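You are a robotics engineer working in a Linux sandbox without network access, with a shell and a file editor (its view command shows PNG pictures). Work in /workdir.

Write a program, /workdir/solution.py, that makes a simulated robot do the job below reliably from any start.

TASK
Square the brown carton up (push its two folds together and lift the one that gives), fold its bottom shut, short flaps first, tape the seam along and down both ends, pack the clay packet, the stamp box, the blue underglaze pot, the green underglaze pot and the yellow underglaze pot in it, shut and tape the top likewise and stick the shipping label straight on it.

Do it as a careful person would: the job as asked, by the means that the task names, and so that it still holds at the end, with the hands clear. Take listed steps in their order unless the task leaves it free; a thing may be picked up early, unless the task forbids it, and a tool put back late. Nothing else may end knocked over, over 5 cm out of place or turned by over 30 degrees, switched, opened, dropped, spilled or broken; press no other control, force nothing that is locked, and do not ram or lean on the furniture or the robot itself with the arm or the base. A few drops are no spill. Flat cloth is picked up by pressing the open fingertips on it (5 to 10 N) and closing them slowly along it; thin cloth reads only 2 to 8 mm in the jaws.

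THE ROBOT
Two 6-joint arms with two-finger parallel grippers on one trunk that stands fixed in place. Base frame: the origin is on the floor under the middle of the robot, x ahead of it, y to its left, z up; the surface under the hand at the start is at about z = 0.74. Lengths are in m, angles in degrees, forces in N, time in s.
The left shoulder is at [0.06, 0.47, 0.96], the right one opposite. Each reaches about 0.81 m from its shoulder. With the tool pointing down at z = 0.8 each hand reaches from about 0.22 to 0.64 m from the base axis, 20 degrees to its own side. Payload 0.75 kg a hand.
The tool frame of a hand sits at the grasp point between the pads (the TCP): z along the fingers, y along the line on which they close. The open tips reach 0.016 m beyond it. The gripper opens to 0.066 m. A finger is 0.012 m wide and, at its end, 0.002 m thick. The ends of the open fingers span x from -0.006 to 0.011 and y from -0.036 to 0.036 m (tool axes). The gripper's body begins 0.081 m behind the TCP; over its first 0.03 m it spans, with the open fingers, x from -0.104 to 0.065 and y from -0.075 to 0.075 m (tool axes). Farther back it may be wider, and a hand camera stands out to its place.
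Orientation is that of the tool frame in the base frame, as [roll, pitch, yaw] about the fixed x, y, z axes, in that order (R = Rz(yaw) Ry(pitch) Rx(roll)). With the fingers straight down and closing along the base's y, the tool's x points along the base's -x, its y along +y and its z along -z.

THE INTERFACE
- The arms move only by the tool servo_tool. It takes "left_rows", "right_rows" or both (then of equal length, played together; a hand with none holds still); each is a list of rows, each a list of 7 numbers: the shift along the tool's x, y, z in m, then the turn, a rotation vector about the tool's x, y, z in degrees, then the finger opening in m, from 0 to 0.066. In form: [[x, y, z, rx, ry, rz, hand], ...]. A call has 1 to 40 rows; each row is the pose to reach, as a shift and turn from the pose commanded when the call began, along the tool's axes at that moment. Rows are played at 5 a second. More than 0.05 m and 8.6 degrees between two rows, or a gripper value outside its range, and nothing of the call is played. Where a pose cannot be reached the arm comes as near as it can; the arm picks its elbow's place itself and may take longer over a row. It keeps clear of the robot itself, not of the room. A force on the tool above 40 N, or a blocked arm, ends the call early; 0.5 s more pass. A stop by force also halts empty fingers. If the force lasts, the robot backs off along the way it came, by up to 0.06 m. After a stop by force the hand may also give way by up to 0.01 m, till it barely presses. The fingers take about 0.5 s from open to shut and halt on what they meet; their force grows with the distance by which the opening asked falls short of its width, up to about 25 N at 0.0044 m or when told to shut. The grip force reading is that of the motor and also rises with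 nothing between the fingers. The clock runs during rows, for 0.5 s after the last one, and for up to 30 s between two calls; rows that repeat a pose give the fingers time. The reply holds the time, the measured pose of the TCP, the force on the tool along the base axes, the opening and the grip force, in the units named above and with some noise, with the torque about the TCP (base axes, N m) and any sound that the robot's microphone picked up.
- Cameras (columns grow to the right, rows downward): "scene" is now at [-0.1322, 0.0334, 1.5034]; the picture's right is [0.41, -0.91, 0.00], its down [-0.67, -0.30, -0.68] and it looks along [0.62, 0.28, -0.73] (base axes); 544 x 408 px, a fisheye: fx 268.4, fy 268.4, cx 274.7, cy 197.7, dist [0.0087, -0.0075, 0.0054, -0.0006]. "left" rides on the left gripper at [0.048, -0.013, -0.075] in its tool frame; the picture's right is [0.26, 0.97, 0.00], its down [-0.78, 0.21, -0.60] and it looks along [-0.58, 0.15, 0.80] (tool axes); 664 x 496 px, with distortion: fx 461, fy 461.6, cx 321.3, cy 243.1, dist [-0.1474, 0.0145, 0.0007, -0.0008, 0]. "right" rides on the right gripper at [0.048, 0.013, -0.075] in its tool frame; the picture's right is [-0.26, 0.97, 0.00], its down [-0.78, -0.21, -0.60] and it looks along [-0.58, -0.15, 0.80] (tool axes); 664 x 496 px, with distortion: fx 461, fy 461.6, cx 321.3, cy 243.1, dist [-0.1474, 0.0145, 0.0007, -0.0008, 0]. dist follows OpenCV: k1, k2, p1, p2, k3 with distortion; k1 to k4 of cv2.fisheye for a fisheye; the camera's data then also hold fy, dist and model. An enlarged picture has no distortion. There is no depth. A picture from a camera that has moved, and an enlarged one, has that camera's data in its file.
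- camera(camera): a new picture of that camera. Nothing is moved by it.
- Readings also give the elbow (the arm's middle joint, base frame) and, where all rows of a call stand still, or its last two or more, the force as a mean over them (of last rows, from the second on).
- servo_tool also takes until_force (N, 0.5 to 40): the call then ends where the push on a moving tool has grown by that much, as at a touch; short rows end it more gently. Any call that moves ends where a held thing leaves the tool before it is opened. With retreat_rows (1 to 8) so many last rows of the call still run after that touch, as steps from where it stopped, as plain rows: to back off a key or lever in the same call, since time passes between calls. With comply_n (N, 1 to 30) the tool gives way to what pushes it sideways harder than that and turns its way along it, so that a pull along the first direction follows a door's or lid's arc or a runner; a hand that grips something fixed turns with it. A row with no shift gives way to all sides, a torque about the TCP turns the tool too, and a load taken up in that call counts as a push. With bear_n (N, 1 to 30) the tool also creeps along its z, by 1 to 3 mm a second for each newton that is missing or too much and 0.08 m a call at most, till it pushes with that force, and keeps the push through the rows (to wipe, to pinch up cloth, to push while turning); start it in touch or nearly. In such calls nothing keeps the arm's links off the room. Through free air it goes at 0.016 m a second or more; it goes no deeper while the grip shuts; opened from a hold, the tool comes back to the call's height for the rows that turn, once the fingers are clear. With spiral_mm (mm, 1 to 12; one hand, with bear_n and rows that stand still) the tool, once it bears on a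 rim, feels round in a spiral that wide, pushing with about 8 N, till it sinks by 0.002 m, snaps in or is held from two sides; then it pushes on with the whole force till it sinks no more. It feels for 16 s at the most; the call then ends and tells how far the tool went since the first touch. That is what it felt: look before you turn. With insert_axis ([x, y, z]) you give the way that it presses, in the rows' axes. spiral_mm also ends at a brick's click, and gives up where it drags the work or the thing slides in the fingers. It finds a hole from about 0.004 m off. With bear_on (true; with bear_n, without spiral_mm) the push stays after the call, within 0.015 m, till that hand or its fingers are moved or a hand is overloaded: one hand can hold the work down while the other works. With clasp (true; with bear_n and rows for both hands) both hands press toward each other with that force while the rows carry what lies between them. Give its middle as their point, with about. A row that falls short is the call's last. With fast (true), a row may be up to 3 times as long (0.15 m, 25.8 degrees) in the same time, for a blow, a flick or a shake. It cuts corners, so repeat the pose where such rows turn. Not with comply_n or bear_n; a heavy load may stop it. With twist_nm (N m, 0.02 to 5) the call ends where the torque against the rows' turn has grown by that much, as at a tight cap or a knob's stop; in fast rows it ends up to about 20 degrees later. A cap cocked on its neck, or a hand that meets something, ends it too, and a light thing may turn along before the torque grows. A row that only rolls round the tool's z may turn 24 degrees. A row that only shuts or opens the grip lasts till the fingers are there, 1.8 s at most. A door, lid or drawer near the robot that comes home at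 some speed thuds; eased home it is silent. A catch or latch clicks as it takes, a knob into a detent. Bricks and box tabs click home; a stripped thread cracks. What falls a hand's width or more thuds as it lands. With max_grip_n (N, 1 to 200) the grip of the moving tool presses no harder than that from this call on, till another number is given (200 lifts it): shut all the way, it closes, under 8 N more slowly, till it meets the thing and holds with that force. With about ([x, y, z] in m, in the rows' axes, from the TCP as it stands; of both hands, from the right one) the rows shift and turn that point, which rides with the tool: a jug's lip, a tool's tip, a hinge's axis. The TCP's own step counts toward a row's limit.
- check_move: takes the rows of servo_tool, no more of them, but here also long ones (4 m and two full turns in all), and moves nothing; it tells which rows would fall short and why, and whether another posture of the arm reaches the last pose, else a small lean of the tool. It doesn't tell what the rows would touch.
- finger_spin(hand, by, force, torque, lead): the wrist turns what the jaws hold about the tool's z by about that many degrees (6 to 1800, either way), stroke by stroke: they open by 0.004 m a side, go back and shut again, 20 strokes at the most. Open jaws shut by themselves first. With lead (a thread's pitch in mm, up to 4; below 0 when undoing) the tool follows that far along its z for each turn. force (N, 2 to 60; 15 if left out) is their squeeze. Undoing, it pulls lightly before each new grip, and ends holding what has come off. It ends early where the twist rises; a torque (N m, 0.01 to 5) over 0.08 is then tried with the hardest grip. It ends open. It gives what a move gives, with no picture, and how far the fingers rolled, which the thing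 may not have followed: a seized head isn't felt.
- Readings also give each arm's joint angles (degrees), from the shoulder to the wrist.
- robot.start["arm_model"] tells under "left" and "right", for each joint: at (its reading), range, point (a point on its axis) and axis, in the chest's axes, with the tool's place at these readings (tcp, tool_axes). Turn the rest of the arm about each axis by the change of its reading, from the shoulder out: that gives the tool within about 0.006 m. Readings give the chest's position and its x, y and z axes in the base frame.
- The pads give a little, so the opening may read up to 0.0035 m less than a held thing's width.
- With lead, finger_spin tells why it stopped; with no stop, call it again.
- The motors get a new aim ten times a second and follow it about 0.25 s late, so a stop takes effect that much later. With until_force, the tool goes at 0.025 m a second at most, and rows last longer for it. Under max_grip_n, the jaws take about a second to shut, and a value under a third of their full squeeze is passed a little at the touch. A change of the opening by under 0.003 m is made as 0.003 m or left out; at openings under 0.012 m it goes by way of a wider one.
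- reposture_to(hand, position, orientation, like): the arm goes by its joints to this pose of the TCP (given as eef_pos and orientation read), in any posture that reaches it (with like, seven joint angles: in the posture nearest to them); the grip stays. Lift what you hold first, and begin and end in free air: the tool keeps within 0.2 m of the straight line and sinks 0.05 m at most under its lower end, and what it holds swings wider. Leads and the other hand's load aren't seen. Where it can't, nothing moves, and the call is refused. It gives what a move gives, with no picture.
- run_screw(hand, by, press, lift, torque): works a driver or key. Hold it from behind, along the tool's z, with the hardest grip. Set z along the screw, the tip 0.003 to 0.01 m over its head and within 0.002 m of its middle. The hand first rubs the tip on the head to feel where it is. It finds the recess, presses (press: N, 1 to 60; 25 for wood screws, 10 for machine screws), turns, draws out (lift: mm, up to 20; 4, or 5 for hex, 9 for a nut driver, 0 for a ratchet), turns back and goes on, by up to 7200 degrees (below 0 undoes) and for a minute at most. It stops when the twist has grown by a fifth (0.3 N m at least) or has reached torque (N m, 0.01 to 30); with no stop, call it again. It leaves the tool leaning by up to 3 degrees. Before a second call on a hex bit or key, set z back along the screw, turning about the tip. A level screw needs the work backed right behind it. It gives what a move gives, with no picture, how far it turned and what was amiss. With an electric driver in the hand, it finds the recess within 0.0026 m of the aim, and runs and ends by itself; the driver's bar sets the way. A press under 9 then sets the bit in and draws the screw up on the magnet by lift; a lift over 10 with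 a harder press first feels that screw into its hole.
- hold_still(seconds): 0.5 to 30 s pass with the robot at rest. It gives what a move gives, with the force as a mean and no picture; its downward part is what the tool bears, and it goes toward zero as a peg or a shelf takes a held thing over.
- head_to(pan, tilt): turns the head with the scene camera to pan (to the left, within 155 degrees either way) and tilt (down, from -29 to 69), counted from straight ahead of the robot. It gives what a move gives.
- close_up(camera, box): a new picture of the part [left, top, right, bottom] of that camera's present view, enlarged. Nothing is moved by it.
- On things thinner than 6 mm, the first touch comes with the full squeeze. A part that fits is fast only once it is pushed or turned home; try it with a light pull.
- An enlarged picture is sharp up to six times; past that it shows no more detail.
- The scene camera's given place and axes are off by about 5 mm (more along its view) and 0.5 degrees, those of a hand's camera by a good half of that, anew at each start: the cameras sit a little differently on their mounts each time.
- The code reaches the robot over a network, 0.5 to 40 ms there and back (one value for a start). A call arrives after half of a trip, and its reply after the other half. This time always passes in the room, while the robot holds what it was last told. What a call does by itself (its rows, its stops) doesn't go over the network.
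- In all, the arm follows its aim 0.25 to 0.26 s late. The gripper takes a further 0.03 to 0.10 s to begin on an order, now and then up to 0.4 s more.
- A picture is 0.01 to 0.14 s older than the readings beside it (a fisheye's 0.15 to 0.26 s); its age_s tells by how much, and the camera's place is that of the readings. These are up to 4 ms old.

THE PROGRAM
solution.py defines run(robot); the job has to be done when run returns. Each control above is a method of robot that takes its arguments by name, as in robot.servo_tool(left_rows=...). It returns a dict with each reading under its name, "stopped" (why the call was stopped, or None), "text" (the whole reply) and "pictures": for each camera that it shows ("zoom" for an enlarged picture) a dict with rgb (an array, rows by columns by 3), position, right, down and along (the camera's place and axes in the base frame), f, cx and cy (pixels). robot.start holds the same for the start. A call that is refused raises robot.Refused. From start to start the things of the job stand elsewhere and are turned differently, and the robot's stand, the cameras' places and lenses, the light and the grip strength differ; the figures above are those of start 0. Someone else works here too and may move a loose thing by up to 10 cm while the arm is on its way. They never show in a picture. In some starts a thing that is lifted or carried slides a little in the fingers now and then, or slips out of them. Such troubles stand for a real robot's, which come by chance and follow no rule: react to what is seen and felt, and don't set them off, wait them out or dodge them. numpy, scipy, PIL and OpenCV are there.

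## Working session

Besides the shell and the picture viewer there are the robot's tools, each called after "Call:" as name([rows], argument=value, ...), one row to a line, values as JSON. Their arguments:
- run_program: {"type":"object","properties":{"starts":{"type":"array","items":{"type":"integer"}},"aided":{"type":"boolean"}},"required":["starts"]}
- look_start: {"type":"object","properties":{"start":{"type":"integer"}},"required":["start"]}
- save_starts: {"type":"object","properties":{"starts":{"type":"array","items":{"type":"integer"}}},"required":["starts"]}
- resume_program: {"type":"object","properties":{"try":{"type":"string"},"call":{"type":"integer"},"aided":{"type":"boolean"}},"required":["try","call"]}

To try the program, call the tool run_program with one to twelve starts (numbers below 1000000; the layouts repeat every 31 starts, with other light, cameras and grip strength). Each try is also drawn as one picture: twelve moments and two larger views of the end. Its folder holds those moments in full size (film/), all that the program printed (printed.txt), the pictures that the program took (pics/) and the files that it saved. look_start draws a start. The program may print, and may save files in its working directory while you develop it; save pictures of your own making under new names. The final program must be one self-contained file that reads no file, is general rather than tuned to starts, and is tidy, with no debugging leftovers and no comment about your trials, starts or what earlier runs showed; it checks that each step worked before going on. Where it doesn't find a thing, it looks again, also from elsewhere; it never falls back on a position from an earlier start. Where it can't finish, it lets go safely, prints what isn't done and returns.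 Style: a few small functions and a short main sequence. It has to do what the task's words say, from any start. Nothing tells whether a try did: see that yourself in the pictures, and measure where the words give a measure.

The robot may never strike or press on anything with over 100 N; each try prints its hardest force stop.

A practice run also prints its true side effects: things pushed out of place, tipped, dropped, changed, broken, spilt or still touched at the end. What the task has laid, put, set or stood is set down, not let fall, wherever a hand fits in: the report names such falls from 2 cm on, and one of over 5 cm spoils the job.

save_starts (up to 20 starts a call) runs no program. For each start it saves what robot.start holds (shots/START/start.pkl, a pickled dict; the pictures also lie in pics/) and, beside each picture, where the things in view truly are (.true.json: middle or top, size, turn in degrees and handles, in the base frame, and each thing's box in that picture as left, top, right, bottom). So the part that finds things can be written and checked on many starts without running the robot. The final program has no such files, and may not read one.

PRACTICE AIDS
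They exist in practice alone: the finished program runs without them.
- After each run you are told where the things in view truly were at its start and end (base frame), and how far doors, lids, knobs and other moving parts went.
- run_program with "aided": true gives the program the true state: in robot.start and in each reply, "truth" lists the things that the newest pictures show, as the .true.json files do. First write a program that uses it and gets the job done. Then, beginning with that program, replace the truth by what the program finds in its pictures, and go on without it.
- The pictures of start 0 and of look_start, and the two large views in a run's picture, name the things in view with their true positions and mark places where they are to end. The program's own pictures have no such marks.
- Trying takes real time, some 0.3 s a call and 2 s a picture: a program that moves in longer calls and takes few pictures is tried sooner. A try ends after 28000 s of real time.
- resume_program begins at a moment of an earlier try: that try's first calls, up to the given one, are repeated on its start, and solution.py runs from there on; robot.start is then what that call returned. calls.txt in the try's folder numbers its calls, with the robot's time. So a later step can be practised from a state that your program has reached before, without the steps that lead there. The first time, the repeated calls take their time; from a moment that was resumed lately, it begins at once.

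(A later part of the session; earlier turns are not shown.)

```bash
cd /workdir && cat dev/p1_sight.py
```

```text
# ---------------------------------------------------------------- fitting shapes to pictures

# Points on a thing's edges, the edges' directions, the two faces that meet there, and points on its faces.
Shape = namedtuple('Shape', 'points tangents faces body')
# Where a thing stands, how it is turned, and how well its shape fits there (0 to 1).
Place = namedtuple('Place', 'p yaw score', defaults=(1,))


def line(a, b, count, face=Z, other=None):
    points = a + (b - a) * (np.arange(count)[:, None] + 0.5) / count
    return Shape(points, np.tile(unit(b - a), (count, 1)), np.tile([face, face if other is None else other], (count, 1, 1)), np.zeros((0, 3)))


def joined(*shapes):
    return Shape(*map(np.concatenate, zip(*shapes)))


def outline(corners, count):
    """A level polygon, seen from above."""
    shape = joined(*(line(a, b, count) for a, b in zip(corners, np.roll(corners, -1, axis=0))))
    middle = np.mean(corners, axis=0)
    return shape._replace(body=np.concatenate([middle + (shape.points[::2] - middle) * k for k in (0.5, 0.85)]))


def oblong(length, width, z, centre=ZERO):
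    return np.array([centre + (length * i / 2, width * j / 2, z) for i, j in ((1, 1), (-1, 1), (-1, -1), (1, -1))])


def disc(radius, centre):
    return outline(np.array([centre + heading(a) * radius for a in range(0, 360, 12)]), 1)


def walls(length, width, height, count):
    """The feet and the upright edges of a box on the table."""
    feet, out = oblong(length, width, TABLE), (Y, -X, -Y, X)
    shape = joined(*(line(feet[i], feet[(i + 1) % 4], count, out[i]) for i in range(4)),
                   *(line(feet[i], feet[i] + Z * height, count, out[i], out[i - 1]) for i in range(4)))
    return shape._replace(body=shape.points[:4 * count] * (0.8, 0.8, 1) + Z * height * 0.4)


def cuboid(length, width, height, count=6):
    return joined(outline(oblong(length, width, TABLE + height), count), walls(length, width, height, count // 2))


def hue_mask(picture, hues, saturations, values=(0.15, 2)):
    h, s, v = cv2.split(cv2.cvtColor(smooth(picture), cv2.COLOR_RGB2HSV))
    return (abs(wrap(h - np.mean(hues))) <= np.ptp(hues) / 2) & (s >= saturations[0]) & (s <= saturations[1]) & (v > values[0]) & (v < values[1])


def smooth(picture):
    return cv2.GaussianBlur(picture['rgb'].astype(np.float32) / 255, (0, 0), 0.8)


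def coloured(picture, colour):
    """The mask of one of the COLOURS. The green of the pot is told from the table's by how much purer it is."""
    mask = hue_mask(picture, *COLOURS[colour])
    if colour == 'green':
        purity = np.log(smooth(picture)[..., 1] + 0.05) - np.log(smooth(picture)[..., 0] + 0.05)
        table = coloured(picture, 'table')
        mask &= purity > 0.13 + (np.median(purity[table]) if table.mean() > 0.18 else 0.1)
    return mask


COLOURS = {'table': ((58, 175), (0.07, 0.45)), 'card': ((26, 44), (0.33, 0.75)), 'taped card': ((15, 46), (0.3, 1), (0.03, 2)),
           'orange': ((16, 38), (0.55, 1), (0.3, 2)),
           'red': ((-12, 13), (0.5, 1)), 'yellow': ((45, 66), (0.33, 1), (0.35, 2)), 'green': ((105, 170), (0.22, 1)),
           'blue': ((205, 250), (0.3, 1), (0.25, 2)), 'white': ((0, 360), (0, 0.09), (0.58, 2)), 'pale': ((0, 360), (0, 0.22), (0.6, 2))}


def sampled(picture, image, points):
    """The image's values at these points of space; zero outside it."""
    pixels = project(picture, points).astype(np.float32).reshape(-1, points.shape[-2], 2)
    parts = [cv2.remap(image, part, None, cv2.INTER_LINEAR) for part in np.array_split(pixels, len(pixels) // 30000 + 1)]
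    return np.concatenate(parts).reshape(points.shape[:-1] + image.shape[2:])


def placed(vectors, yaws):
    c, s = (f(yaws).reshape((-1,) + (1,) * (vectors.ndim - 1)) for f in (cos, sin))
    x, y, z = np.moveaxis(vectors, -1, 0)
    return np.stack([c * x - s * y, s * x + c * y, z + 0 * c], axis=-1)


def contrast(picture, image, points, tangents, gap):
    """How much the two sides of each edge differ (0 to 1); what is hidden or out of view counts as undecided."""
    across = np.cross(tangents, points - picture['position'])
    across *= gap / np.linalg.norm(across, axis=-1, keepdims=True)
    a, b = (sampled(picture, image, points + side) for side in (across, -across))
    step = np.linalg.norm(a - b, axis=-1)
    return np.where(np.minimum(a[..., 0], b[..., 0]) <= 0, 0.35, step / (step + 12))


def features(picture, colour, hide_robot=True):
    """Lightness (below zero on the robot), two axes of colour and the mask of the colour looked for."""
    mask = cv2.GaussianBlur(coloured(picture, colour).astype(np.float32), (0, 0), 0.8)
    lab = cv2.cvtColor(smooth(picture), cv2.COLOR_RGB2Lab)
    robot = ((lab[..., 0] < 36) & (np.linalg.norm(lab[..., 1:], axis=-1) < 4.5) & hide_robot & (colour != 'white')).astype(np.uint8)
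    robot = cv2.morphologyEx(robot, cv2.MORPH_OPEN, np.ones((4, 4)))
    if picture['position'][2] > 1.4:
        cv2.fillPoly(robot, [project(picture, outline(PLATE * (0.5, 1, 1) + X * PLATE[0, 0] / 2, 12).points).astype(np.int32)], 1)
    lab[cv2.dilate(robot, np.ones((5, 5))) > 0, 0] = -1000
    return np.dstack([lab * np.float32([0.6, 1, 1]), mask * 15])


def rate(picture, image, shape, poses, gap):
    shift = (poses * (1, 1, 0))[:, None]
    points, tangents, faces, body = (placed(part, poses[:, 2]) for part in shape)
    seen = np.einsum('knfi,kni->knf', faces, picture['position'] - points - shift).max(axis=-1) > 0
    edges = np.sum(contrast(picture, image, points + shift, tangents, gap) * seen, axis=1) / seen.sum(axis=1)
    return 0.75 * edges + 0.25 * sampled(picture, image, body + shift)[..., 3].mean(axis=1) / 15


def fit(picture, shape, colour, guesses, span, turn):
    """The Place at which the shape fits best, within span and turn of one of the guesses."""
    image, radius = features(picture, colour), np.linalg.norm(shape.points[:, :2], axis=1).max()
    gap = np.clip(radius / 12, 0.003, 0.008)
    step = vec(gap, gap, np.degrees(gap / radius) * (turn > 0)) * 1.3

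    def around(poses, counts):
        grid = np.stack(np.meshgrid(*(np.arange(-n, n + 1) for n in counts)), axis=-1).reshape(-1, 3)
        return (poses[:, None] + grid * step).reshape(-1, 3)

    poses = around(np.array([(*g.p[:2], g.yaw) for g in guesses]), np.round(vec(span, span, turn) / np.maximum(step, 1e-9)))
    pixel = norm(guesses[0].p - picture['position']) / picture['f']
    for keep in (30, 12, 5, 2, 1):
        scores = np.concatenate([rate(picture, image, shape, part, max(gap, 1.2 * pixel)) for part in np.array_split(poses, len(poses) // 1500 + 1)])
        best = poses[np.argsort(-scores)[:keep]]
        step, gap = step / 2, max(gap / 2, 0.001)
        poses = np.unique(around(best, (1, 1, int(turn > 0))).round(6), axis=0)
    return Place(level(best[0], TABLE), best[0, 2], scores.max())


def blobs(picture, colour, z, least, most=1):
    """Places on the level z of the patches of that colour and size (m2), the largest first."""
    _, _, stats, middles = cv2.connectedComponentsWithStats(coloured(picture, colour).astype(np.uint8))
    points = on_level(picture, middles, z)
    areas = stats[:, cv2.CC_STAT_AREA] * np.sum((points - picture['position']) ** 2, axis=1) / picture['f'] ** 2
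    return [Place(points[i], 0) for i in np.argsort(-areas) if i and least < areas[i] < most]


# ---------------------------------------------------------------- the head's camera

# The robot's own base plate, on which the camera's place and colour cast are checked.
PLATE = oblong(0.4184, 1.2008, 0.8364, vec(-0.03, 0, 0))


def calibration(picture):
    """The shift, the turn and the colour gains that make the plate in the picture look as it is."""
    points, tangents, _, _ = joined(*(line(PLATE[i], PLATE[(i + 1) % 4], n) for i, n in enumerate((25, 40, 25, 60))))
    image = cv2.cvtColor(smooth(picture), cv2.COLOR_RGB2Lab)
    out, offsets, arms = np.cross(tangents, Z), np.linspace(-0.025, 0.025, 101), points - picture['position']
    profiles = np.mean([sampled(picture, image, (points + tangents * along)[:, None] + out[:, None] * offsets[:, None])
                        for along in np.linspace(-0.012, 0.012, 9)], axis=0)
    profiles = cv2.GaussianBlur(profiles, (9, 1), 2)
    steps = np.linalg.norm(profiles[:, 4:] - profiles[:, :-4], axis=-1)
    peaks = (steps[:, 1:-1] > 1.3) & (steps[:, 1:-1] >= steps[:, 2:]) & (steps[:, 1:-1] >= steps[:, :-2])
    misses = offsets[3:-3][peaks.argmax(axis=1)]
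    normals = np.cross(tangents, arms)
    normals /= np.sum(normals * out, axis=1, keepdims=True)
    rows = np.hstack([normals * 0.005, np.cross(arms, normals) * np.radians(0.5)])
    good = (profiles[..., 0].min(axis=1) > 0) & peaks.any(axis=1)
    error = least_squares(lambda e: np.r_[(rows @ e + misses)[good] / 0.001, e * 0.7], np.zeros(6), loss='cauchy').x
    grey = np.median(sampled(picture, smooth(picture), outline(oblong(0.14, 0.5, 0.833, X * 0.1), 12).body[None])[0], axis=0)
    return error[:3] * 0.005, turned(error[3:] * 0.5), np.float32(grey.mean() / grey)


def corrected(picture, shift=ZERO, turn=np.eye(3), gains=1):
    glare = np.clip((picture['rgb'].astype(np.float32) - 215) / 40, 0, 1)
    rgb = np.minimum(picture['rgb'] * (gains + (np.maximum(gains, 1) - gains) * glare), 255)
    return dict(picture, rgb=rgb, position=picture['position'] + shift,
                **{axis: turn @ picture[axis] for axis in ('right', 'down', 'along')})


# ---------------------------------------------------------------- finding the things

LENGTH, WIDTH, HEIGHT, FLAP, BOARD = 0.22, 0.15, 0.104, 0.075, 0.0035
BOTTOM_UP, TOP_UP = TABLE + 0.187, TABLE + 0.111

# The lying carton: the middle of its lowest wall, the way from its left fold to its right one, and how far it is open.
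Tube = namedtuple('Tube', 'p yaw angle')
# The upright carton: the middle of its upper rim, and the ways of its long walls (to the left) and of its short walls (ahead).
# The flaps' angles count inward from upright: the far one, the right one, the near one and the left one.
Box = namedtuple('Box', 'top t s flaps', defaults=(None,))


def box_at(top, degrees, skew=0):
    return Box(top, heading(degrees), heading(degrees - 90 + skew))


FLAT = outline(oblong(0.376, 0.259, TABLE + 0.009), 14)
LABEL_LEVEL = TABLE + 0.075
LABEL = outline(oblong(0.114, 0.076, LABEL_LEVEL), 10)
# The gun's axes: x from where its handle is gripped to its nose, z up as it lies on its side.
HANDLE, HUB, ROLLER = vec(-0.047, 0, 0), vec(0.077, 0.026, 0), vec(0.183, -0.033, 0)
GUN = joined(disc(0.054, Z * 0.793)._replace(body=np.zeros((0, 3))), disc(0.0375, Z * 0.796), outline(oblong(0.13, 0.021, 0.784, HANDLE - HUB), 10))
HELD_GUN = joined(*(disc(radius, centre + Z * z)._replace(body=np.zeros((0, 3))) for radius, centre, z in ((0.054, HUB, 0.024), (0.012, ROLLER, 0.025))),
                  disc(0.0375, HUB + Z * 0.027), line(ROLLER + vec(0.012, 0, -0.024), ROLLER + vec(0.012, 0, 0.024), 12))

# The width is what the jaws take, at the height grasp.
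Kind = namedtuple('Kind', 'width length height grasp weight colour shape')


def packet(width, length, height, weight, colour):
    return Kind(width, length, height, 0.031, weight, colour, cuboid(width, length, height))


def standing_pot(colour):
    return Kind(0.042, 0.042, 0.046, 0.038, 0.8, colour, disc(0.021, Z * (TABLE + 0.046)))


def lying_pot(colour):
    """Its sides at the height of its axis, and the rims of its ends."""
    ends = [Z * (TABLE + 0.021) + Y * y for y in (-0.023, 0.023)]
    rim = [(X * cos(a) + Z * sin(a)) * 0.021 for a in range(0, 361, 30)]
    shape = joined(*(line(ends[0] + rim[k], ends[1] + rim[k], 8) for k in (0, 6)),
                   *(line(end + a, end + b, 1, unit(a + b), Y * np.sign(end[1])) for end in ends for a, b in zip(rim, rim[1:])))
    return Kind(0.042, 0.046, 0.042, 0.03, 0.8, colour, shape._replace(body=np.array([end * (1, 0.88, 1) + point for end in ends for point in rim[1:6]])))


GOODS = {'stamp box': packet(0.05, 0.075, 0.032, 0.6, 'orange'), 'clay packet': packet(0.052, 0.085, 0.038, 3, 'pale'),
         **{colour + ' pot': standing_pot(colour) for colour in ('yellow', 'blue', 'green')}}


def from_above(picture, colour, xs, ys):
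    """The mask of a colour on a grid of the table's level."""
    return sampled(picture, coloured(picture, colour).astype(np.float32), np.stack(np.broadcast_arrays(xs[:, None], ys, TABLE), axis=-1)) > 0.5


def find_table(picture):
    """The near edge and the left edge of the work table."""
    xs, ys = np.arange(0.2, 0.7, 0.004), np.arange(-0.5, 0.6, 0.004)
    green = from_above(picture, 'table', xs, ys)
    near = xs[np.argmax(green[:, ys < 0.22].mean(axis=1) > 0.2)]
    return near, ys[green[(xs > near) & (xs < near + 0.3)].mean(axis=0) > 0.3].max(initial=0)


def best_fit(picture, shape, colour, guesses, span, turn, least=0.45):
    place = fit(picture, shape, colour, guesses[:5], span, turn) if guesses else None
    return place if place and place.score > least else None


def find_flat(picture, near, left):
    xs, ys = np.arange(near, near + 0.42, 0.005), np.arange(-0.65, left, 0.005)
    i, j = np.nonzero(from_above(picture, 'card', xs, ys))
    guesses = [Place(vec(np.median(xs[i]), np.median(ys[j]), TABLE), -70)] if len(i) > 1000 else []
    return best_fit(picture, FLAT, 'card', guesses, 0.06, 90)


def find_label(picture):
    guesses = [g for g in blobs(picture, 'white', LABEL_LEVEL, 0.002, 0.012) if 0.4 < g.p[0] < 0.8 and -0.15 < g.p[1] < 0.4]
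    return best_fit(picture, LABEL, 'white', guesses, 0.03, 50, 0.55)


def paper(picture):
    """The picture with the label all white, print and all, and the rest dark."""
    pale = hue_mask(picture, (0, 360), (0, 0.2), (0.5, 2)) & ~hue_mask(picture, (80, 175), (0.09, 1))
    mask = (pale | coloured(picture, 'red')).astype(np.uint8)
    size = int(0.012 * picture['f'])
    mask = cv2.morphologyEx(mask, cv2.MORPH_CLOSE, cv2.getStructuringElement(cv2.MORPH_ELLIPSE, (size, size)))
    return dict(picture, rgb=np.dstack([mask * 200 + 50] * 3))


def find_held_label(picture, corner, yaw):
    """The near right corner of the label that hangs from the left hand."""
    at, droop = Z * corner[2], sloped(X, 36)
    shape = joined(line(at, at + Y * 0.03, 12), line(at, at + droop * 0.025, 6))
    shape = shape._replace(body=np.array([at + droop * a + Y * b for a, b in product((0.003, 0.012), (0.003, 0.012, 0.024))]))
    return best_fit(paper(picture), shape, 'white', [Place(corner, yaw)], 0.024, 20, 0.62)


def find_gun(picture):
    guesses = [g for g in blobs(picture, 'red', 0.796, 0.0015) if g.p[1] < -0.25]
    place = best_fit(picture, GUN, 'red', guesses, 0.015, 70)
    return place and place._replace(p=level(place.p - rot(Z, place.yaw) @ HUB, TABLE + 0.029))


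def fit_good(picture, kind, guesses, span, turn):
    if kind.width == kind.length:
        return best_fit(picture, kind.shape, kind.colour, guesses, span, 0, 0.55)
    return best_fit(picture, kind.shape, kind.colour, guesses, span, turn, 0.4)


def find_good(picture, kind, allowed):
    """Where one of the goods stands, among the points that are allowed."""
    orange, colour = kind.colour == 'orange', kind.colour.replace('pale', 'white')
    guesses = [g for g in blobs(picture, colour, TABLE + 0.03, 0.0002 if orange else 0.0004, 0.008) if allowed(g.p)]
    return fit_good(picture, kind, guesses, 0.04 if orange else 0.02, 90)


def carton_faces(foot, t, s, up, height, flaps):
    """A corner and two sides of each wall and each upper flap, for many cartons at once. A flap's angle counts inward."""
    corners = [foot + t * i * (LENGTH + BOARD) / 2 + s * j * (WIDTH + BOARD) / 2 for i, j in ((1, 1), (-1, 1), (-1, -1), (1, -1), (1, 1))]
    faces = []
    for k, (a, b) in enumerate(zip(corners, corners[1:])):
        rise, angle = up * (height - 0.004 * (k % 2)), flaps[:, k:k + 1]
        inward = np.cross(b - a, up) / norm((b - a)[0])
        faces += [(a, b - a, rise), (a + rise + (up * np.maximum(sin(angle), 0) + inward * np.maximum(-sin(angle), 0) / 2) * BOARD, b - a, FLAP * (up * cos(angle) + inward * sin(angle)))]
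    return np.array([np.broadcast_arrays(*face) for face in faces], np.float32).transpose(2, 0, 1, 3)


def standing(z, numbers):
    """The numbers are x, y, the seam's heading, the skew and the four flaps' angles."""
    box = box_at(numbers[:, :2] @ [X, Y] + Z * TABLE, numbers[:, 2:3], numbers[:, 3:4])
    return carton_faces(*box[:3], Z, z - TABLE, numbers[:, 4:])


def lying(numbers):
    """The numbers are those of a Tube."""
    yaw, angle = numbers[:, 2:3], numbers[:, 3:4]
    s, up = heading(yaw) * cos(angle) + Z * sin(angle), heading(yaw - 90)
    foot = numbers[:, :2] @ [X, Y] + Z * (TABLE + 0.006) + s * WIDTH / 2 - up * 0.131
    return carton_faces(foot, heading(yaw), s, up, BOTTOM_UP - TABLE, 0 * numbers)


def in_view(picture, faces, points):
    sides = np.concatenate([faces[:, :, 1:], np.cross(faces[:, :, 1:2], faces[:, :, 2:])], axis=2)
    eye, seen = ((p - faces[:, :, :1]) @ np.linalg.inv(sides) for p in (np.float32(picture['position']), points[:, None]))
    share = eye[..., 2:] / (eye[..., 2:] - seen[..., 2:] + 1e-9)
    across, along, _ = np.moveaxis(abs(eye + (seen - eye) * share - 0.5), -1, 0)
    return ~np.any((share[..., 0] < 0.992) & (across < 0.51) & (along < 0.51), axis=1)


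def edge_fit(picture, image, faces, gap):
    """How much better than chance the edges in view show in the picture. A hinge counts as far as its flap is bent."""
    steps = (np.arange(8) + 0.5) / 8
    marks = np.float32([(1, *pair) for step in steps for pair in ((step, 0), (step, 1), (0, step), (1, step))])
    points = (marks @ faces).reshape(len(faces), -1, 3)
    tangents = (np.tile(np.float32([Y, Y, Z, Z]), (len(steps), 1)) @ faces).reshape(points.shape)
    weights = np.tile([(1, 0, 0.5, 0.5), (1, 1, 0.5, 0.5)], (len(faces), 4, len(steps)))
    weights[:, 1::2, ::4] = np.linalg.norm(np.cross(faces[:, 1::2, 2], unit(faces[0, 0, 2])), axis=-1)[..., None] / FLAP
    weights = weights.reshape(len(faces), -1) * in_view(picture, faces, points)
    return np.mean((contrast(picture, image, points, tangents, gap) - 0.35) * weights, axis=1) * 2


def outline_fit(picture, image, faces):
    """How much more card than other things the faces cover in the picture, as a share of the carton's size."""
    gain = cv2.resize((image[..., 3] / 7.5 - 1) * (image[..., 0] > 0), None, fx=0.25, fy=0.25, interpolation=cv2.INTER_AREA)
    corners = project(picture, np.array([(1, 0, 0), (1, 1, 0), (1, 1, 1), (1, 0, 1)]) @ faces)
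    gains = []
    for quads in np.int32(corners.reshape(len(faces), -1, 4, 2) * 4 - 6):
        cover = np.zeros(gain.shape, np.uint8)
        for quad in quads:
            cv2.fillConvexPoly(cover, quad, 1, shift=4)
        gains.append(gain[cover > 0].sum())
    return np.array(gains) / (0.25 * 0.25 * picture['f'] / norm(faces[0, 0, 0] - picture['position'])) ** 2


def refined(score, guess, spread):
    """The numbers, about spread from the guess, at which score(many numbers, gap) is highest, as the gap across the edges narrows."""
    random, middle, scatter = np.random.default_rng(0), np.zeros(len(guess)), np.eye(len(guess)) * 4
    for gap in np.geomspace(0.009, 0.0018, 22):
        tries = random.multivariate_normal(middle, scatter, 240)
        best = tries[np.argsort(0.005 * np.log1p(tries ** 2).sum(axis=1) - score(guess + tries * spread, gap))[:24]]
        scatter = 0.5 * scatter + 0.5 * (best - middle).T @ (best - middle) / len(best)
        middle = best.mean(axis=0)
    return guess + middle * spread


def fit_carton(picture, faces_of, guess, spread):
    """The numbers at which faces_of(numbers) is most like the picture, and how well its edges show there."""
    image = features(picture, 'taped card')

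    def score(numbers, gap):
        faces = faces_of(numbers)
        return edge_fit(picture, image, faces, gap) + outline_fit(picture, image, faces) * gap * 50

    numbers = refined(score, guess, spread)
    return numbers, edge_fit(picture, image, faces_of(numbers[None]), 0.0018)[0]


def fit_held(picture, shape, colour, origin, axes, pivot, spread):
    """The origin and the axes of a thing in the hand, which may have slid and turned about pivot, and how well its shape fits."""
    image = features(picture, colour, False)

    def moved(numbers, points):
        return (points - pivot) @ (axes @ turned(numbers[:, 3:])).transpose(0, 2, 1) + origin + (pivot + numbers[:, None, :3]) @ axes.T

    def score(numbers, gap):
        points = moved(numbers, shape.points)
        edges = contrast(picture, image, points, moved(numbers, shape.points + shape.tangents) - points, gap * 0.7)
        return 0.75 * edges.mean(axis=1) + 0.25 * sampled(picture, image, moved(numbers, shape.body))[..., 3].mean(axis=1) / 15

    best = refined(score, np.zeros(6), spread)[None]
    return moved(best, ZERO[None])[0, 0], axes @ turned(best[0, 3:]), score(best, 0.0018)[0]


def find_held_gun(picture, origin, axes, grip):
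    *pose, score = fit_held(picture, HELD_GUN, 'red', origin, axes, grip, vec(0.007, 0.005, 0.005, 3, 7, 3))
    log('   gun score', round(score, 2))
    return pose if score > 0.42 else None


def find_roller(picture, guess, t, s):
    """Where the gun's roller is on the level of the guess, going by its black end."""
    light = np.clip((smooth(picture).max(axis=-1) - 0.17) * 6, 0, 1)
    steps, angles = np.arange(-0.05, 0.0505, 0.001), np.arange(0, 360, 20)[:, None]
    points, spokes = (guess + steps[:, None, None] * t + steps[:, None] * s).reshape(-1, 1, 3), t * cos(angles) + Z * sin(angles)
    end = -s * np.where(spokes @ (guess - picture['position']) > 0, 0.028, 0.024)[:, None]
    core, inside, outside = (sampled(picture, light, points + end + spokes * radius).mean(axis=1) for radius in (0.005, 0.01, 0.015))
    scores = outside - (core + inside) / 2 - np.linalg.norm(points[:, 0] - guess, axis=1) * 2
    log('   roller score', round(scores.max(), 2))
    return Place(points[scores.argmax(), 0], 0) if scores.max() > 0.35 else None


def find_tube(picture, guess, spread):
    for scale in (1, 6):
        numbers, score = fit_carton(picture, lying, vec(*guess.p[:2], *guess[1:]), np.maximum(spread, vec(0.005, 0.005, 2, 4) * (scale - 1)))
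        if score > 0.045:
            return Tube(level(numbers, TABLE), *numbers[2:])


def find_box(picture, guess):
    """The carton as it is expected; where that fits badly, with its flaps at other angles or farther off."""
    z, best, highest = guess.top[2], None, 0.04
    for spread in (vec(0.012, 0.012, 5, 5, *[8] * 4), vec(0.012, 0.012, 5, 5, *[30] * 4), vec(0.04, 0.04, 14, 8, *[15] * 4)):
        numbers, score = fit_carton(picture, partial(standing, z), vec(*guess.top[:2], azimuth(guess.t), 0, *guess.flaps), spread)
        log('   score', round(score, 3), ii(numbers[4:]))
        if score > highest:
            best, highest = box_at(level(numbers, z), *numbers[2:4])._replace(flaps=numbers[4:]), score + 0.003
        if highest > 0.075:
            break
    return best


# A thing on the table that hands and carton are to stay clear of; its length lies along yaw.
Block = namedtuple('Block', 'p yaw length width height')


def clearance(points, blocks):
    """The least distance of the points from the blocks; below zero inside."""
    least = 1
    for block in blocks:
        q = abs((np.reshape(points, (-1, 3)) - level(block.p, TABLE)) @ rot(Z, block.yaw)) - (block.length / 2, block.width / 2, block.height)
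        least = min(least, np.min(np.linalg.norm(np.maximum(q, 0), axis=1) + np.minimum(q.max(axis=1), 0)))
    return least


class Bench:
    """What has been seen of the table and the things on it."""

    def __init__(self, bot):
        self.bot, self.kinds, self.goods, self.tube, self.box = bot, dict(GOODS), {}, None, None
        bot.rest(*bot.arms)
        bot.look()
        self.near, self.left = find_table(bot.scene)
        self.see_label()
        self.see_gun()
        self.see_flat()
        picture = bot.zoom(vec(self.near + 0.2, self.left - 0.22, TABLE), 0.34)
        for name in GOODS:
            self.goods[name] = self.seek(picture, name) or self.see_good(name)

    def see_label(self):
        self.label = self.bot.find('label', find_label, vec(self.near + 0.33, self.left - 0.18, LABEL_LEVEL), 0.22, [self.bot.left])
        return self.label

    def see_gun(self):
        self.gun = self.bot.find('tape gun', find_gun, vec(self.near + 0.23, self.left - 0.84, TABLE), 0.3, [self.bot.right])
        return self.gun

    def see_flat(self):
        self.flat = self.bot.find('carton', lambda picture: find_flat(picture, self.near, self.left),
                                  vec(self.near + 0.19, self.left - 0.5, TABLE), 0.38, self.bot.arms)
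        return self.flat

    def see_tube(self, spread):
        self.bot.rest(*self.bot.arms)
        self.tube = self.bot.find('carton', lambda picture: find_tube(picture, self.tube, spread), self.tube.p + heading(self.tube.yaw) * 0.05, 0.28)
        return self.tube

    def see_box(self, long, short, free=None):
        """Look at the upright carton, whose flaps should stand at these angles; the free arms (else both) make way."""
        self.bot.rest(*(self.bot.arms if free is None else free))
        far, near = np.broadcast_to(long, 2)
        guess = self.box._replace(flaps=(far, short, near, short))
        self.box = self.bot.find('carton', lambda picture: find_box(picture, guess), guess.top - Z * 0.05, 0.24)
        return self.box

    def station(self, z):
        """Where the carton is shut and taped."""
        return box_at(vec(max(0.39, self.near + 0.09), -0.09, z), 138)

    def packing_place(self):
        x = max(0.36, self.near + 0.05)
        return box_at(vec(x, 0.06 + (x - 0.36) / 2, TOP_UP), 90)

    def seek(self, picture, name):
        last = self.goods.get(name)

        def allowed(p):
            on_table = 0.2 < p[0] < self.near + 0.43 and -0.35 < p[1] < self.left
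            return (on_table or (last and norm((p - last.p)[:2]) < 0.14)) and clearance(level(p, TABLE), self.blocks(name)[1:]) > 0.005 and norm(p - level(self.feeder().p, p[2])) > 0.055
        return find_good(picture, self.kinds[name], allowed)

    def see_good(self, name, free=()):
        last = self.goods.get(name)
        point, radius = (last.p, 0.2) if last else (vec(self.near + 0.2, self.left - 0.3, TABLE), 0.4)
        self.goods[name] = self.bot.find(name, lambda picture: self.seek(picture, name), point, radius, free)
        return self.goods[name]

    def feeder(self):
        return Block(self.label.p + heading(self.label.yaw) * 0.014, self.label.yaw, 0.145, 0.12, 0.078)

    def blocks(self, but=None):
        """The feeder, the part of the next table that is in use, and the goods."""
        in_use = [Block(vec(self.near + x + 0.3, self.left + y + 0.3, 0), 0, 0.6, 0.6, height) for x, y, height in ((0.13, 0.245, 0.1), (0.195, 0.16, 0.08))]
        return [self.feeder(), *in_use] + [Block(place.p, place.yaw, *self.kinds[name][:3]) for name, place in self.goods.items() if name != but]
```

```bash
cd /workdir && cat dev/p5_items.py dev/full.py dev/dbg.py
```

```text
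# ---------------------------------------------------------------- the goods

CARRY_HEIGHT, PARKED = TABLE + 0.14, 0.345

# The way of each just over the carton's floor (along the seam, across it); it pushes the one before to the end wall.
# The flat goods lie at the ends, so that the short flaps have room to fold in.
PACKING = {'stamp box': [(-0.042, 0.016)], 'clay packet': [(0.028, 0.016), (-0.028, 0.016), (0.05, 0.016)],
           'yellow pot': [(-0.018, 0.016), (0.034, 0.016), (0.025, 0.049)],
           'blue pot': [(-0.024, 0.008), (-0.036, 0.016), (-0.026, 0.045)], 'green pot': [(0, 0)]}

# Points on the outside of the open hand (tool axes): the fingers, the rail and the two cameras.
HAND_POINTS = np.array([(x, y * side, z) for side in (1, -1) for x, y, z in (
    (0, 0.036, 0.016), (0, 0.046, -0.012), (0, 0.056, -0.04), (0.02, 0.075, -0.07), (-0.02, 0.075, -0.07), (0.065, 0.025, -0.063), (-0.104, 0.025, -0.096))])

# How a hand takes one of the goods: its closing line turned from the good's width, its lean about that line, and its roll.
Grasp = namedtuple('Grasp', 'arm twist lean roll')


def grasp_way(grasp, name, place, grip=None):
    toward = azimuth(place.p - grasp.arm.shoulder)
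    closing = heading(toward + 90 + wrap(place.yaw + grasp.twist - toward - 90, 180))
    R = rot(closing, grasp.lean) @ rot(np.cross(Z, closing), grasp.roll) @ frame(-Z, closing)
    return Way(level(place.p, TABLE + GOODS[name].grasp), R, grip)


def within_reach(arm, way):
    return arm.reaches(way) and arm.reaches(way._replace(p=level(way.p, CARRY_HEIGHT)))


def choose_grasp(bench, name, arms):
    """The most upright grasp that is within reach and keeps clear of the neighbours."""
    place, blocks, pot = bench.goods[name], bench.blocks(name), name.endswith('pot')

    def awkwardness(g):
        return abs(g.lean) + 3 * abs(g.roll) + (0 if pot else 1.5 * abs(g.twist)) + 35 * arms.index(g.arm)

    options = product(arms, range(-90, 90, 15) if pot else range(-16, 17, 8), range(-40, 41, 5), [0] if pot else range(-16, 17, 4))
    best, lowest = None, np.inf
    for grasp in sorted(map(Grasp._make, options), key=awkwardness):
        if awkwardness(grasp) > lowest:
            break
        way = grasp_way(grasp, name, place)
        if within_reach(grasp.arm, way):
            cost = awkwardness(grasp) + 3000 * max(0, 0.012 - clearance(way.p + HAND_POINTS @ way.R.T, blocks)) + 2 * abs(way.R[0, 1])
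            if cost < lowest:
                best, lowest = grasp, cost
    if best is None:
        raise Failure(f'the {name} is out of reach')
    return best


def travel(bot, arm, way, height):
    """Up to that height, and on it to over way."""
    if arm.goal.p[2] < height - 0.005:
        bot.fly({arm: arm.touch(level(arm.goal.p, height) + arm.goal.R @ Z * TIP, arm.goal.R)})
    bot.swing({arm: way._replace(p=level(way.p, height))})


def holds(arm, name):
    return -0.008 < arm.width - GOODS[name].width < 0.005


def try_pick(bot, bench, name, grasp, height):
    """Look at the good from close by, take it and lift it."""
    arm, kind, place = grasp.arm, GOODS[name], bench.goods[name]
    way = grasp_way(grasp, name, place, OPEN)
    travel(bot, arm, way, height)
    bot.fly({arm: Way(way.p - way.R @ vec(-0.012, 0, 0.04) + Z * abs(way.R[2, 0]) * 0.03)})
    seen = fit_good(bot.picture(arm), name, [place], 0.02, 10)
    log('   seen', name, grasp[1:], seen and (mm(seen.p - place.p), round(seen.yaw - place.yaw), round(seen.score, 2)))
    if not seen:
        return False
    way = Way(level(seen.p, way.p[2]), rot(Z, seen.yaw - place.yaw) @ way.R)
    bot.fly({arm: way._replace(p=way.p - way.R @ Z * 0.04)}, 0.1)
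    if not bot.move({arm: way}, 0.06) or norm(arm.p - way.p) > 0.009:
        log('   off', arm)
        return False
    bot.move({arm: [Way(grip=0)] * 6}, max_grip_n=18)
    log('   grip', name, arm.width)
    if not holds(arm, name):
        return False
    arm.hold(kind.weight, ZERO, ZERO)
    drawn = way.p - way.R @ Z * 0.04
    return bot.move({arm: [Way(drawn), Way(level(drawn, height))]}, 0.12) and holds(arm, name)


def let_go(bot, arm, opening, height):
    arm.hold(0, ZERO, ZERO)
    bot.move({arm: [Way(grip=opening)] * 3}, max_grip_n=200)
    bot.fly({arm: arm.touch(level(arm.goal.p, height) + arm.goal.R @ Z * TIP, arm.goal.R, None, ZERO)}, 0.12)


def pick(bot, bench, name, arms, height):
    for _ in range(4):
        grasp = choose_grasp(bench, name, arms)
        if try_pick(bot, bench, name, grasp, height):
            return grasp
        let_go(bot, grasp.arm, OPEN, height)
        bot.rest(grasp.arm)
        bench.see_good(name)
    raise Failure(f'the {name} cannot be picked up')


def set_down(bot, arm, name, point, height):
    for _ in range(3):
        if bot.move({arm: Way(point - Z * 0.002)}, 0.04, until_force=14) or arm.p[2] < point[2] + 0.013:
            break
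    log('   down', arm)
    let_go(bot, arm, GOODS[name].width + 0.008, height)


def look_for_dropped(bot, bench, name):
    for arm in bot.arms:
        if arm.weight:
            bench.goods[name] = Place(level(arm.p, TABLE), azimuth(arm.R[:, 1]))
            let_go(bot, arm, OPEN, max(arm.p[2], TOP_UP + 0.12))
            bot.rest(arm)
    bench.see_good(name)


def parking_spots(bench):
    """Along the near edge, to the left of where the carton will be handled."""
    for y in (0.54, 0.45, 0.36):
        near = max(0.275, bench.near + (0.035 if y < bench.left + 0.04 else -0.08))
        far = bench.near + (0.25 if y < bench.left + 0.12 else 0.19 if y < bench.left + 0.2 else 0.13)
        yield from (vec(x, y, TABLE) for x in np.arange(near, far, 0.01))


def handover_spots(bench):
    """Beside the flat carton, the nearest to the left arm first."""
    spots = [vec(x, y, TABLE) for x in np.arange(bench.near + 0.05, 0.56, 0.02) for y in np.arange(-0.14, 0.16, 0.02)]
    flat = Block(bench.flat.p, bench.flat.yaw, 0.38, 0.26, 0.01)
    return sorted((p for p in spots if clearance(p, [flat]) > 0.05), key=lambda p: norm(p - bench.bot.left.shoulder))


def choose_spot(bench, name, grasp, held):
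    """A free spot, and the waypoint that stands the good on it."""
    arm, kind, blocks = grasp.arm, GOODS[name], bench.blocks(name)
    room = np.array([(x * 0.053, y * (kind.length / 2 + 0.015), 0.01) for x, y in product(np.linspace(-1, 1, 7), repeat=2)])
    upright = rot(held[:, 1] * (1, 1, 0), grasp.lean) @ frame(-Z, held[:, 1])
    parking = product((90, -90, 0, 180), parking_spots(bench)) if arm.sign > 0 else []
    nearer = ((azimuth(held[:, 1]) + turn, spot) for spot in handover_spots(bench) for turn in (0, 20, -20, 40, -40))
    for yaw, spot in chain(parking, nearer):
        way = Way(level(spot, TABLE + kind.grasp), rot(Z, yaw - azimuth(held[:, 1])) @ upright)
        if within_reach(arm, way) and clearance(spot + room @ rot(Z, -yaw), blocks) > 0:
            return Place(spot, yaw), way
    raise Failure(f'there is no room for the {name}')


def shift(bot, bench, name):
    """Carry one of the goods to a parking spot, or with the right hand to where the left one reaches it."""
    grasp = pick(bot, bench, name, bot.arms, CARRY_HEIGHT)
    arm = grasp.arm
    place, way = choose_spot(bench, name, grasp, arm.goal.R)
    travel(bot, arm, way, CARRY_HEIGHT)
    bot.fly({arm: Way(way.p + Z * 0.02)}, 0.1)
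    set_down(bot, arm, name, way.p, CARRY_HEIGHT)
    bench.goods[name] = place
    if place.p[1] < PARKED:
        bot.rest(arm)
        bench.see_good(name)


def clear_the_table(bot, bench):
    """Stand the goods aside, the nearest to the left arm first."""
    for _ in range(12):
        waiting = [name for name, place in bench.goods.items() if place.p[1] < PARKED]
        if not waiting:
            return
        name = min(waiting, key=lambda name: norm(bench.goods[name].p - bot.left.shoulder))
        try:
            shift(bot, bench, name)
        except Dropped:
            look_for_dropped(bot, bench, name)
    raise Failure('the goods cannot be stood aside')


def pack(bot, bench, name, box):
    left, height = bot.left, box.top[2] + 0.12
    bench.see_good(name)
    pick(bot, bench, name, [left], height)
    path = [level(box.top + box.t * t + box.s * s, TABLE + 0.01 + GOODS[name].grasp) for t, s in PACKING[name]]
    travel(bot, left, Way(path[0], frame(-Z, x=-box.s)), height)
    bot.fly({left: Way(path[0] + Z * 0.07)}, 0.12)
    bot.move({left: [Way(point + Z * 0.02) for point in path]}, 0.05)
    log('   in', left)
    set_down(bot, left, name, path[-1], height)
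    del bench.goods[name]


def pack_all(bot, bench):
    """The left hand packs, while the right one holds the carton by a flap."""
    for name in [name for name in PACKING for _ in range(3)]:
        try:
            if name in bench.goods:
                pack(bot, bench, name, bench.see_box(LAID_OUT, -50, free=()))
        except Dropped:
            look_for_dropped(bot, bench, name)
    if bench.goods:
        raise Failure('the goods keep slipping')
    let_go_of_short_flaps(bot, [bot.right], bench.box, 50)
STEPS=[('clear',clear_the_table),('open',open_carton),('stand',stand_up),('bring',lambda b,B:bring_to(b,B,B.station(BOTTOM_UP),0)),
 ('spread',lambda b,B:(spread_long_flaps(b,B.box),bring_to(b,B,B.station(BOTTOM_UP),-15))),('short',shut_short_flaps),('long',seal),('flip',turn_over),('flare',flare),('pack',pack_all),
 ('back',bring_back),('short2',shut_short_flaps),('long2',seal),('label',stick_label)]
def main(b):
    b.quiet=True; B=b.bench=b.bench or Bench(b); names=[n for n,_ in STEPS]
    if b.mem.get('step','').startswith('tape'):
        log('## tape'); log('   strip ok',tape(b,B)); B.see_box(90,90); b.mem['step']='label' if b.mem['step']=='tape2' else 'flip'
        if LAST=='=': return
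    for n,f in STEPS[names.index(FIRST or b.mem.get('step','clear')):names.index(b.mem['step'] if LAST=='=' else LAST or names[-1])+1]:
        b.mem['step']=n; log('##',n,b.n); f(b,B)

# ---- DEV ONLY
import builtins, json, pickle
np.set_printoptions(precision=4, suppress=True, linewidth=200)
LOG = None
RESUME = None
CHECK = 0
def log(*a):
    global LOG
    if LOG is None: LOG = open('log.txt', 'w')
    builtins.print(*a, file=LOG, flush=True)
def where():
    import traceback; return '>'.join(f.name for f in traceback.extract_stack() if 'solution' in f.filename and f.name not in('run','main','play','move','call','where','<lambda>','<genexpr>'))
def mm(v): return ','.join(str(int(round(x * 1000))) for x in v)
def ii(v): return ','.join(str(int(round(x))) for x in v)
Arm.__str__ = lambda s: f"{s.side[0].upper()} p{mm(s.p)} e{mm(s.p-s.goal.p)} r{ii(rotvec(s.R@s.goal.R.T))} f{ii(s.force)} w{s.width*1000:.0f} q{ii(s.q)} |"
_Robot = Robot
class Robot(_Robot):
    tag = bench = None
    def snap(s, cam='scene'): return s.call('camera', camera=cam)['pictures'][cam]
    def __init__(s, api):
        s.n = 0; s.last = api.start; s.quiet = False; s.mem = {}; s.heard = []
        if RESUME:
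            s.api = api; r0 = api.start if 'left_eef_pos' in api.start else api.hold_still(seconds=.5); st = min(pickle.loads(RESUME), key=lambda st: sum(norm(st[k]['p'] - r0[k + '_eef_pos']) for k in ('left', 'right'))); s.n = st['n'] + (r0 is not api.start); s.mem = st['mem']
            s.left, s.right = Arm.__new__(Arm), Arm.__new__(Arm); s.arms = (s.left, s.right)
            for a, k in zip(s.arms, ('left', 'right')): a.hold(0, ZERO, ZERO); a.__dict__.update(st[k]); a.goal = Way(*a.goal); a.goal_q = a.q
            s.scene = dict(st['scene'], rgb=np.zeros((408, 544, 3), np.uint8)); s.correction = st.get('correction', (ZERO, np.eye(3), np.ones(3, np.float32)))
            if st.get('bench'):
                s.bench = Bench.__new__(Bench); s.bench.__dict__.update(dict(tube=None, box=None)); s.bench.__dict__.update({k: ({'tube': Tube, 'box': Box}.get(k, Place)(*v) if isinstance(v, tuple) else {n: Place(*p) for n, p in v.items()} if isinstance(v, dict) else v) for k, v in st['bench'].items()}, bot=s)
        else: super().__init__(api)
        s.sf = open('state.pkl', 'wb'); s.tf = open('truth.pkl', 'wb')
    def save(s):
        st = dict(n=s.n, mem=s.mem, scene={k: v for k, v in (s.scene or {}).items() if k != 'rgb'}, correction=s.correction, bench=s.bench and {k: (tuple(v) if isinstance(v, tuple) else {n: tuple(p) for n, p in v.items()} if isinstance(v, dict) else v) for k, v in s.bench.__dict__.items() if k != 'bot'}, **{a.side: dict(a.__dict__, goal=tuple(a.goal)) for a in s.arms})
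        pickle.dump(st, s.sf); s.sf.flush()
    def call(s, name, **kw):
        if name == 'servo_tool' and CHECK:
            t = s.api.check_move(**{k: v for k, v in kw.items() if k.endswith('rows')})['text']
            if 'short' in t.replace('no row falls short','') or CHECK>1: log('   ? ', s.n + 1, where(), t[:400].replace('\n',' '))
        s.save(); s.n += 1
        r = s.last = super().call(name, **kw)
        if name in ('camera', 'close_up'):
            for k, p in r['pictures'].items(): pickle.dump(dict(n=s.n, cam=k, tag=s.tag, truth=r.get('truth'), pic=dict(p, rgb=cv2.imencode('.png', p['rgb'])[1]), correction=s.correction, arms=[(a.p, a.R, a.width, a.q) for a in s.arms]), s.tf); s.tf.flush()
        if name == 'servo_tool':
            extra = [l for l in r['text'].split('\n') if l and not l.startswith(('t:', 'left', 'right', 'chest', 'head', 'stops so far', 'truth'))]
            if extra: log('   !', s.n, where(), *[e[:300] for e in extra])
        return r
    def play(s, steps, options):
        for a in steps[0]:
            q = a.goal_q
            for i, st in enumerate(steps):
                q2 = a.solve(st[a].p, st[a].R, q)
                if q2 is None: log('   ! no IK', s.n + 1, a.side, i, mm(st[a].p), 'd', round(norm(st[a].p - st[a].R @ Z * HAND - a.shoulder), 3), where()); break
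                if np.abs(q2 - q).max() > 40: log('   ! jump', s.n + 1, a.side, i, ii(q), ii(q2))
                q = q2
        ok = super().play(steps, options)
        if not s.quiet or ok: log(s.n, *steps[0])
        return ok
    def truth(s):
        t = s.last.get('truth') or []
        return {x['name']: x for x in t}
    def angles(s):
        T = s.truth()
        log('   T', ' '.join(sorted(''.join(w[0] for w in k.split()[2:4]) + '=' + str(round(t['now'])) for k, t in T.items() if 'now' in t)), *[(mm(t.get('centre', t.get('top'))), t.get('yaw'), t.get('tilt')) for k, t in T.items() if k in ('brown carton', 'brown carton inside')])
    def st(s, box, k=''):
        T = s.truth(); B = lambda p: mm([(np.array(p) - box.top) @ a for a in (box.t, box.s, Z)])
        log(k, *[n[0] + ':' + B(T['brown carton ' + n + ' wall']['centre']) for n in ('left', 'right') if 'brown carton ' + n + ' wall' in T], *[a.side[0].upper() + B(a.tip()) + ' e' + mm(a.p - a.goal.p) for a in s.arms],
            ' '.join(sorted(''.join(w[0] for w in k.split()[2:4]) + '=' + str(round(t['now'])) for k, t in T.items() if 'now' in t and 'back wall' not in k and 'right wall' not in k)))
    def gun(s):
        t = s.truth().get('red tape gun'); log('   G', t and {k: v for k, v in t.items() if k in ('centre', 'yaw', 'tilt', 'handles', 'foot_top_z')})
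    def parts(s, word='carton'):
        for k, t in s.truth().items():
            if word in k: log('   P', k, *[t[x] for x in ('centre', 'top', 'size', 'yaw', 'tilt', 'now', 'foot_top_z') if x in t])
def rep(b,box,k=''):
    R=b.right; g=b.truth().get('red tape gun'); T=b.truth()
    ang=' '.join(sorted(''.join(w[0] for w in n.split()[2:4])+'='+str(round(t['now'])) for n,t in T.items() if 'now' in t and 'back wall' not in n and 'right wall' not in n))
    B=lambda p:mm([(np.array(p)-box.top)@a for a in(box.t,box.s,Z)])
    if not g: return log(k,'no gun',ang)
    h=np.array(g['handles'][0]); d=unit(np.array(g['centre'])-h); G0=R.R@GUN_GRIP.R.T; gz=unit(np.cross(d,G0[:,1])); gx=cos(11)*d-sin(11)*np.cross(gz,d); gy=np.cross(gz,gx)
    e=d@R.R; log(k,'pv',round(54-np.degrees(np.arctan2(e[0],e[2]))),round(np.degrees(np.arcsin(e[1]))+11),'true',B(h+gx*.235+gy*ROLLER[1]),'be',round(np.degrees(np.arctan2(-gx[2],-gx@box.t))),'ln',round(np.degrees(np.arcsin(gx@box.s))),'f',ii([R.force@a for a in(box.t,box.s,Z)]),*[n[0]+':'+B(T['brown carton '+n+' wall']['centre']) for n in('left',) if 'brown carton '+n+' wall' in T],*[x for x in ang.split() if 5<int(x[3:])<87])
def loadpic(f):
    p = json.load(open(f[:-4] + '.json')); p['rgb'] = cv2.imread(f)[..., ::-1].copy()
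    for k in ('position', 'right', 'down', 'along'): p[k] = np.array(p[k])
    return p
def run(api):
    b = Robot(api)
    try: main(b)
    except Failure as e:
        import traceback; log('FAILURE', e, [(f.name, f.lineno) for f in traceback.extract_tb(e.__traceback__)][1:])
    finally: b.save()
def true_goods(b):
    b.snap(); out={}
    for k,t in b.truth().items():
        n=k.replace(' underglaze','')
        if n in GOODS: out[n]=Place(np.array(t['centre']),t['yaw'] if 'pot' not in n else 90)
    return out
def true_box(b,z=None,near=110):
    b.snap(); T=b.truth(); C=lambda n:T.get('brown carton'+n) and np.array(T['brown carton'+n]['centre'])
    f,k,l,r=C(''),C(' back wall'),C(' left wall'),C(' right wall')
    if f is not None and k is not None: c=(f+k)/2; az=azimuth(f-k)+90
    elif l is not None and r is not None: c=(l+r)/2; az=azimuth(l-r)
    else: log('   no walls',[n for n in T if 'carton' in n]); return Box(*b.mem['box'])
    box=box_at(level(c,z or c[2]+.052),near+wrap(az-near,180)); b.mem['box']=tuple(box); log('   box',mm(box.top),round(azimuth(box.t),1),'c',mm(c),*([round(azimuth(l-r)%180,1)] if l is not None and r is not None else [])); return box
def true_roller(b,box):
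    b.snap(); R=b.right; g=b.truth().get('red tape gun')
    h=np.array(g['handles'][0]); d=unit(np.array(g['centre'])-h); G0=R.R@GUN_GRIP.R.T; gz=unit(np.cross(d,G0[:,1])); gx=cos(11)*d-sin(11)*np.cross(gz,d); gy=np.cross(gz,gx)
    return (h+gx*.235+gy*ROLLER[1]-box.top)@np.column_stack([box.t,box.s,Z])

def _tube(b):
    T=b.truth(); t=T.get('brown carton'); a=[(x['now'] if 'back' not in k else 180-x['now']) for k,x in T.items() if k.endswith('wall') and 'now' in x]
    return t and a and Tube(level(t['centre'],TABLE),t['yaw'],a[0])
def _box(T,guess):
    C=lambda n:T.get('brown carton'+n) and np.array(T['brown carton'+n]['centre']); y=(T.get('brown carton') or T.get('brown carton inside') or {}).get('yaw')
    a=[(x['now'] if 'back' not in k else 180-x['now']) for k,x in T.items() if k.endswith('wall') and 'now' in x]
    if y is None or not a: return None
    up=1 if guess.top[2]>.9 else -1; u=heading(y); n=heading(y+90*up); v=heading(y+a[0]*up)
    cs=[c+d for c,d in((C(''),v*.075+n*.00175),(C(' back wall'),-v*.075-n*.00175),(C(' left wall'),u*.1117),(C(' right wall'),-u*.1117)) if c is not None]
    A=lambda v,near:v*np.sign(v@near)
    return Box(level(np.mean(cs,axis=0),guess.top[2]),A(u,guess.t),A(v,guess.s))
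def see_tube(s,*a,f=Bench.see_tube):
    b=s.bot; b.tag=('tube',tuple(s.tube))
    try: x=f(s,*a)
    finally: b.tag=None
    t=_tube(b); log(b.n,'tube',mm(x.p),ii(x[1:]),*(['err',mm((x.p-t.p)[:2]),ii([x.yaw-t.yaw,x.angle-t.angle])] if t else [])); return x
def see_box(s,long,short,*a,f=Bench.see_box,**k):
    b=s.bot; L=np.broadcast_to(long,2); b.tag=('box',tuple(s.box._replace(flaps=(L[0],short,L[1],short))))
    try: x=f(s,long,short,*a,**k)
    finally: b.tag=None
    t=_box(b.truth(),x); log(b.n,'box',mm(x.top),round(azimuth(x.t)),'skew',round(skew(x)),*(['err',mm((x.top-t.top)[:2]),ii([azimuth(x.t)-azimuth(t.t),skew(x)-skew(t)])] if t else []),ii(x.flaps),flapstr(b)); return x
def flapstr(b): return ' '.join(sorted(''.join(w[0] for w in k.split()[2:4])+'='+str(round(t['now'])) for k,t in b.truth().items() if 'now' in t and 'wall' not in k and abs(t['now'])>2))
Bench.see_tube=see_tube; Bench.see_box=see_box
def far_view(b,box):
    R=b.right; w=R.touch(box.top-box.t*.21+Z*.02,frame(sloped(box.t,80),x=-box.t),OPEN,ZERO)
    b.swing({R:R.touch(w.p+Z*.09,w.R,OPEN,ZERO)}); b.fly({R:w}); b.snap('right'); b.rest(*b.arms); b.zoom(box.top-Z*.04,.17)
def lab(b):
    t=b.truth().get('shipping label'); L=b.left
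    log('   L',t and (mm(t['centre']),t['yaw'],t.get('tilt'),t.get('foot_top_z'),'tool',mm((np.array(t['centre'])-L.tip())@L.R)),'tip',mm(L.tip()),'e',mm(L.p-L.goal.p),'w',round(L.width*1e4))
```

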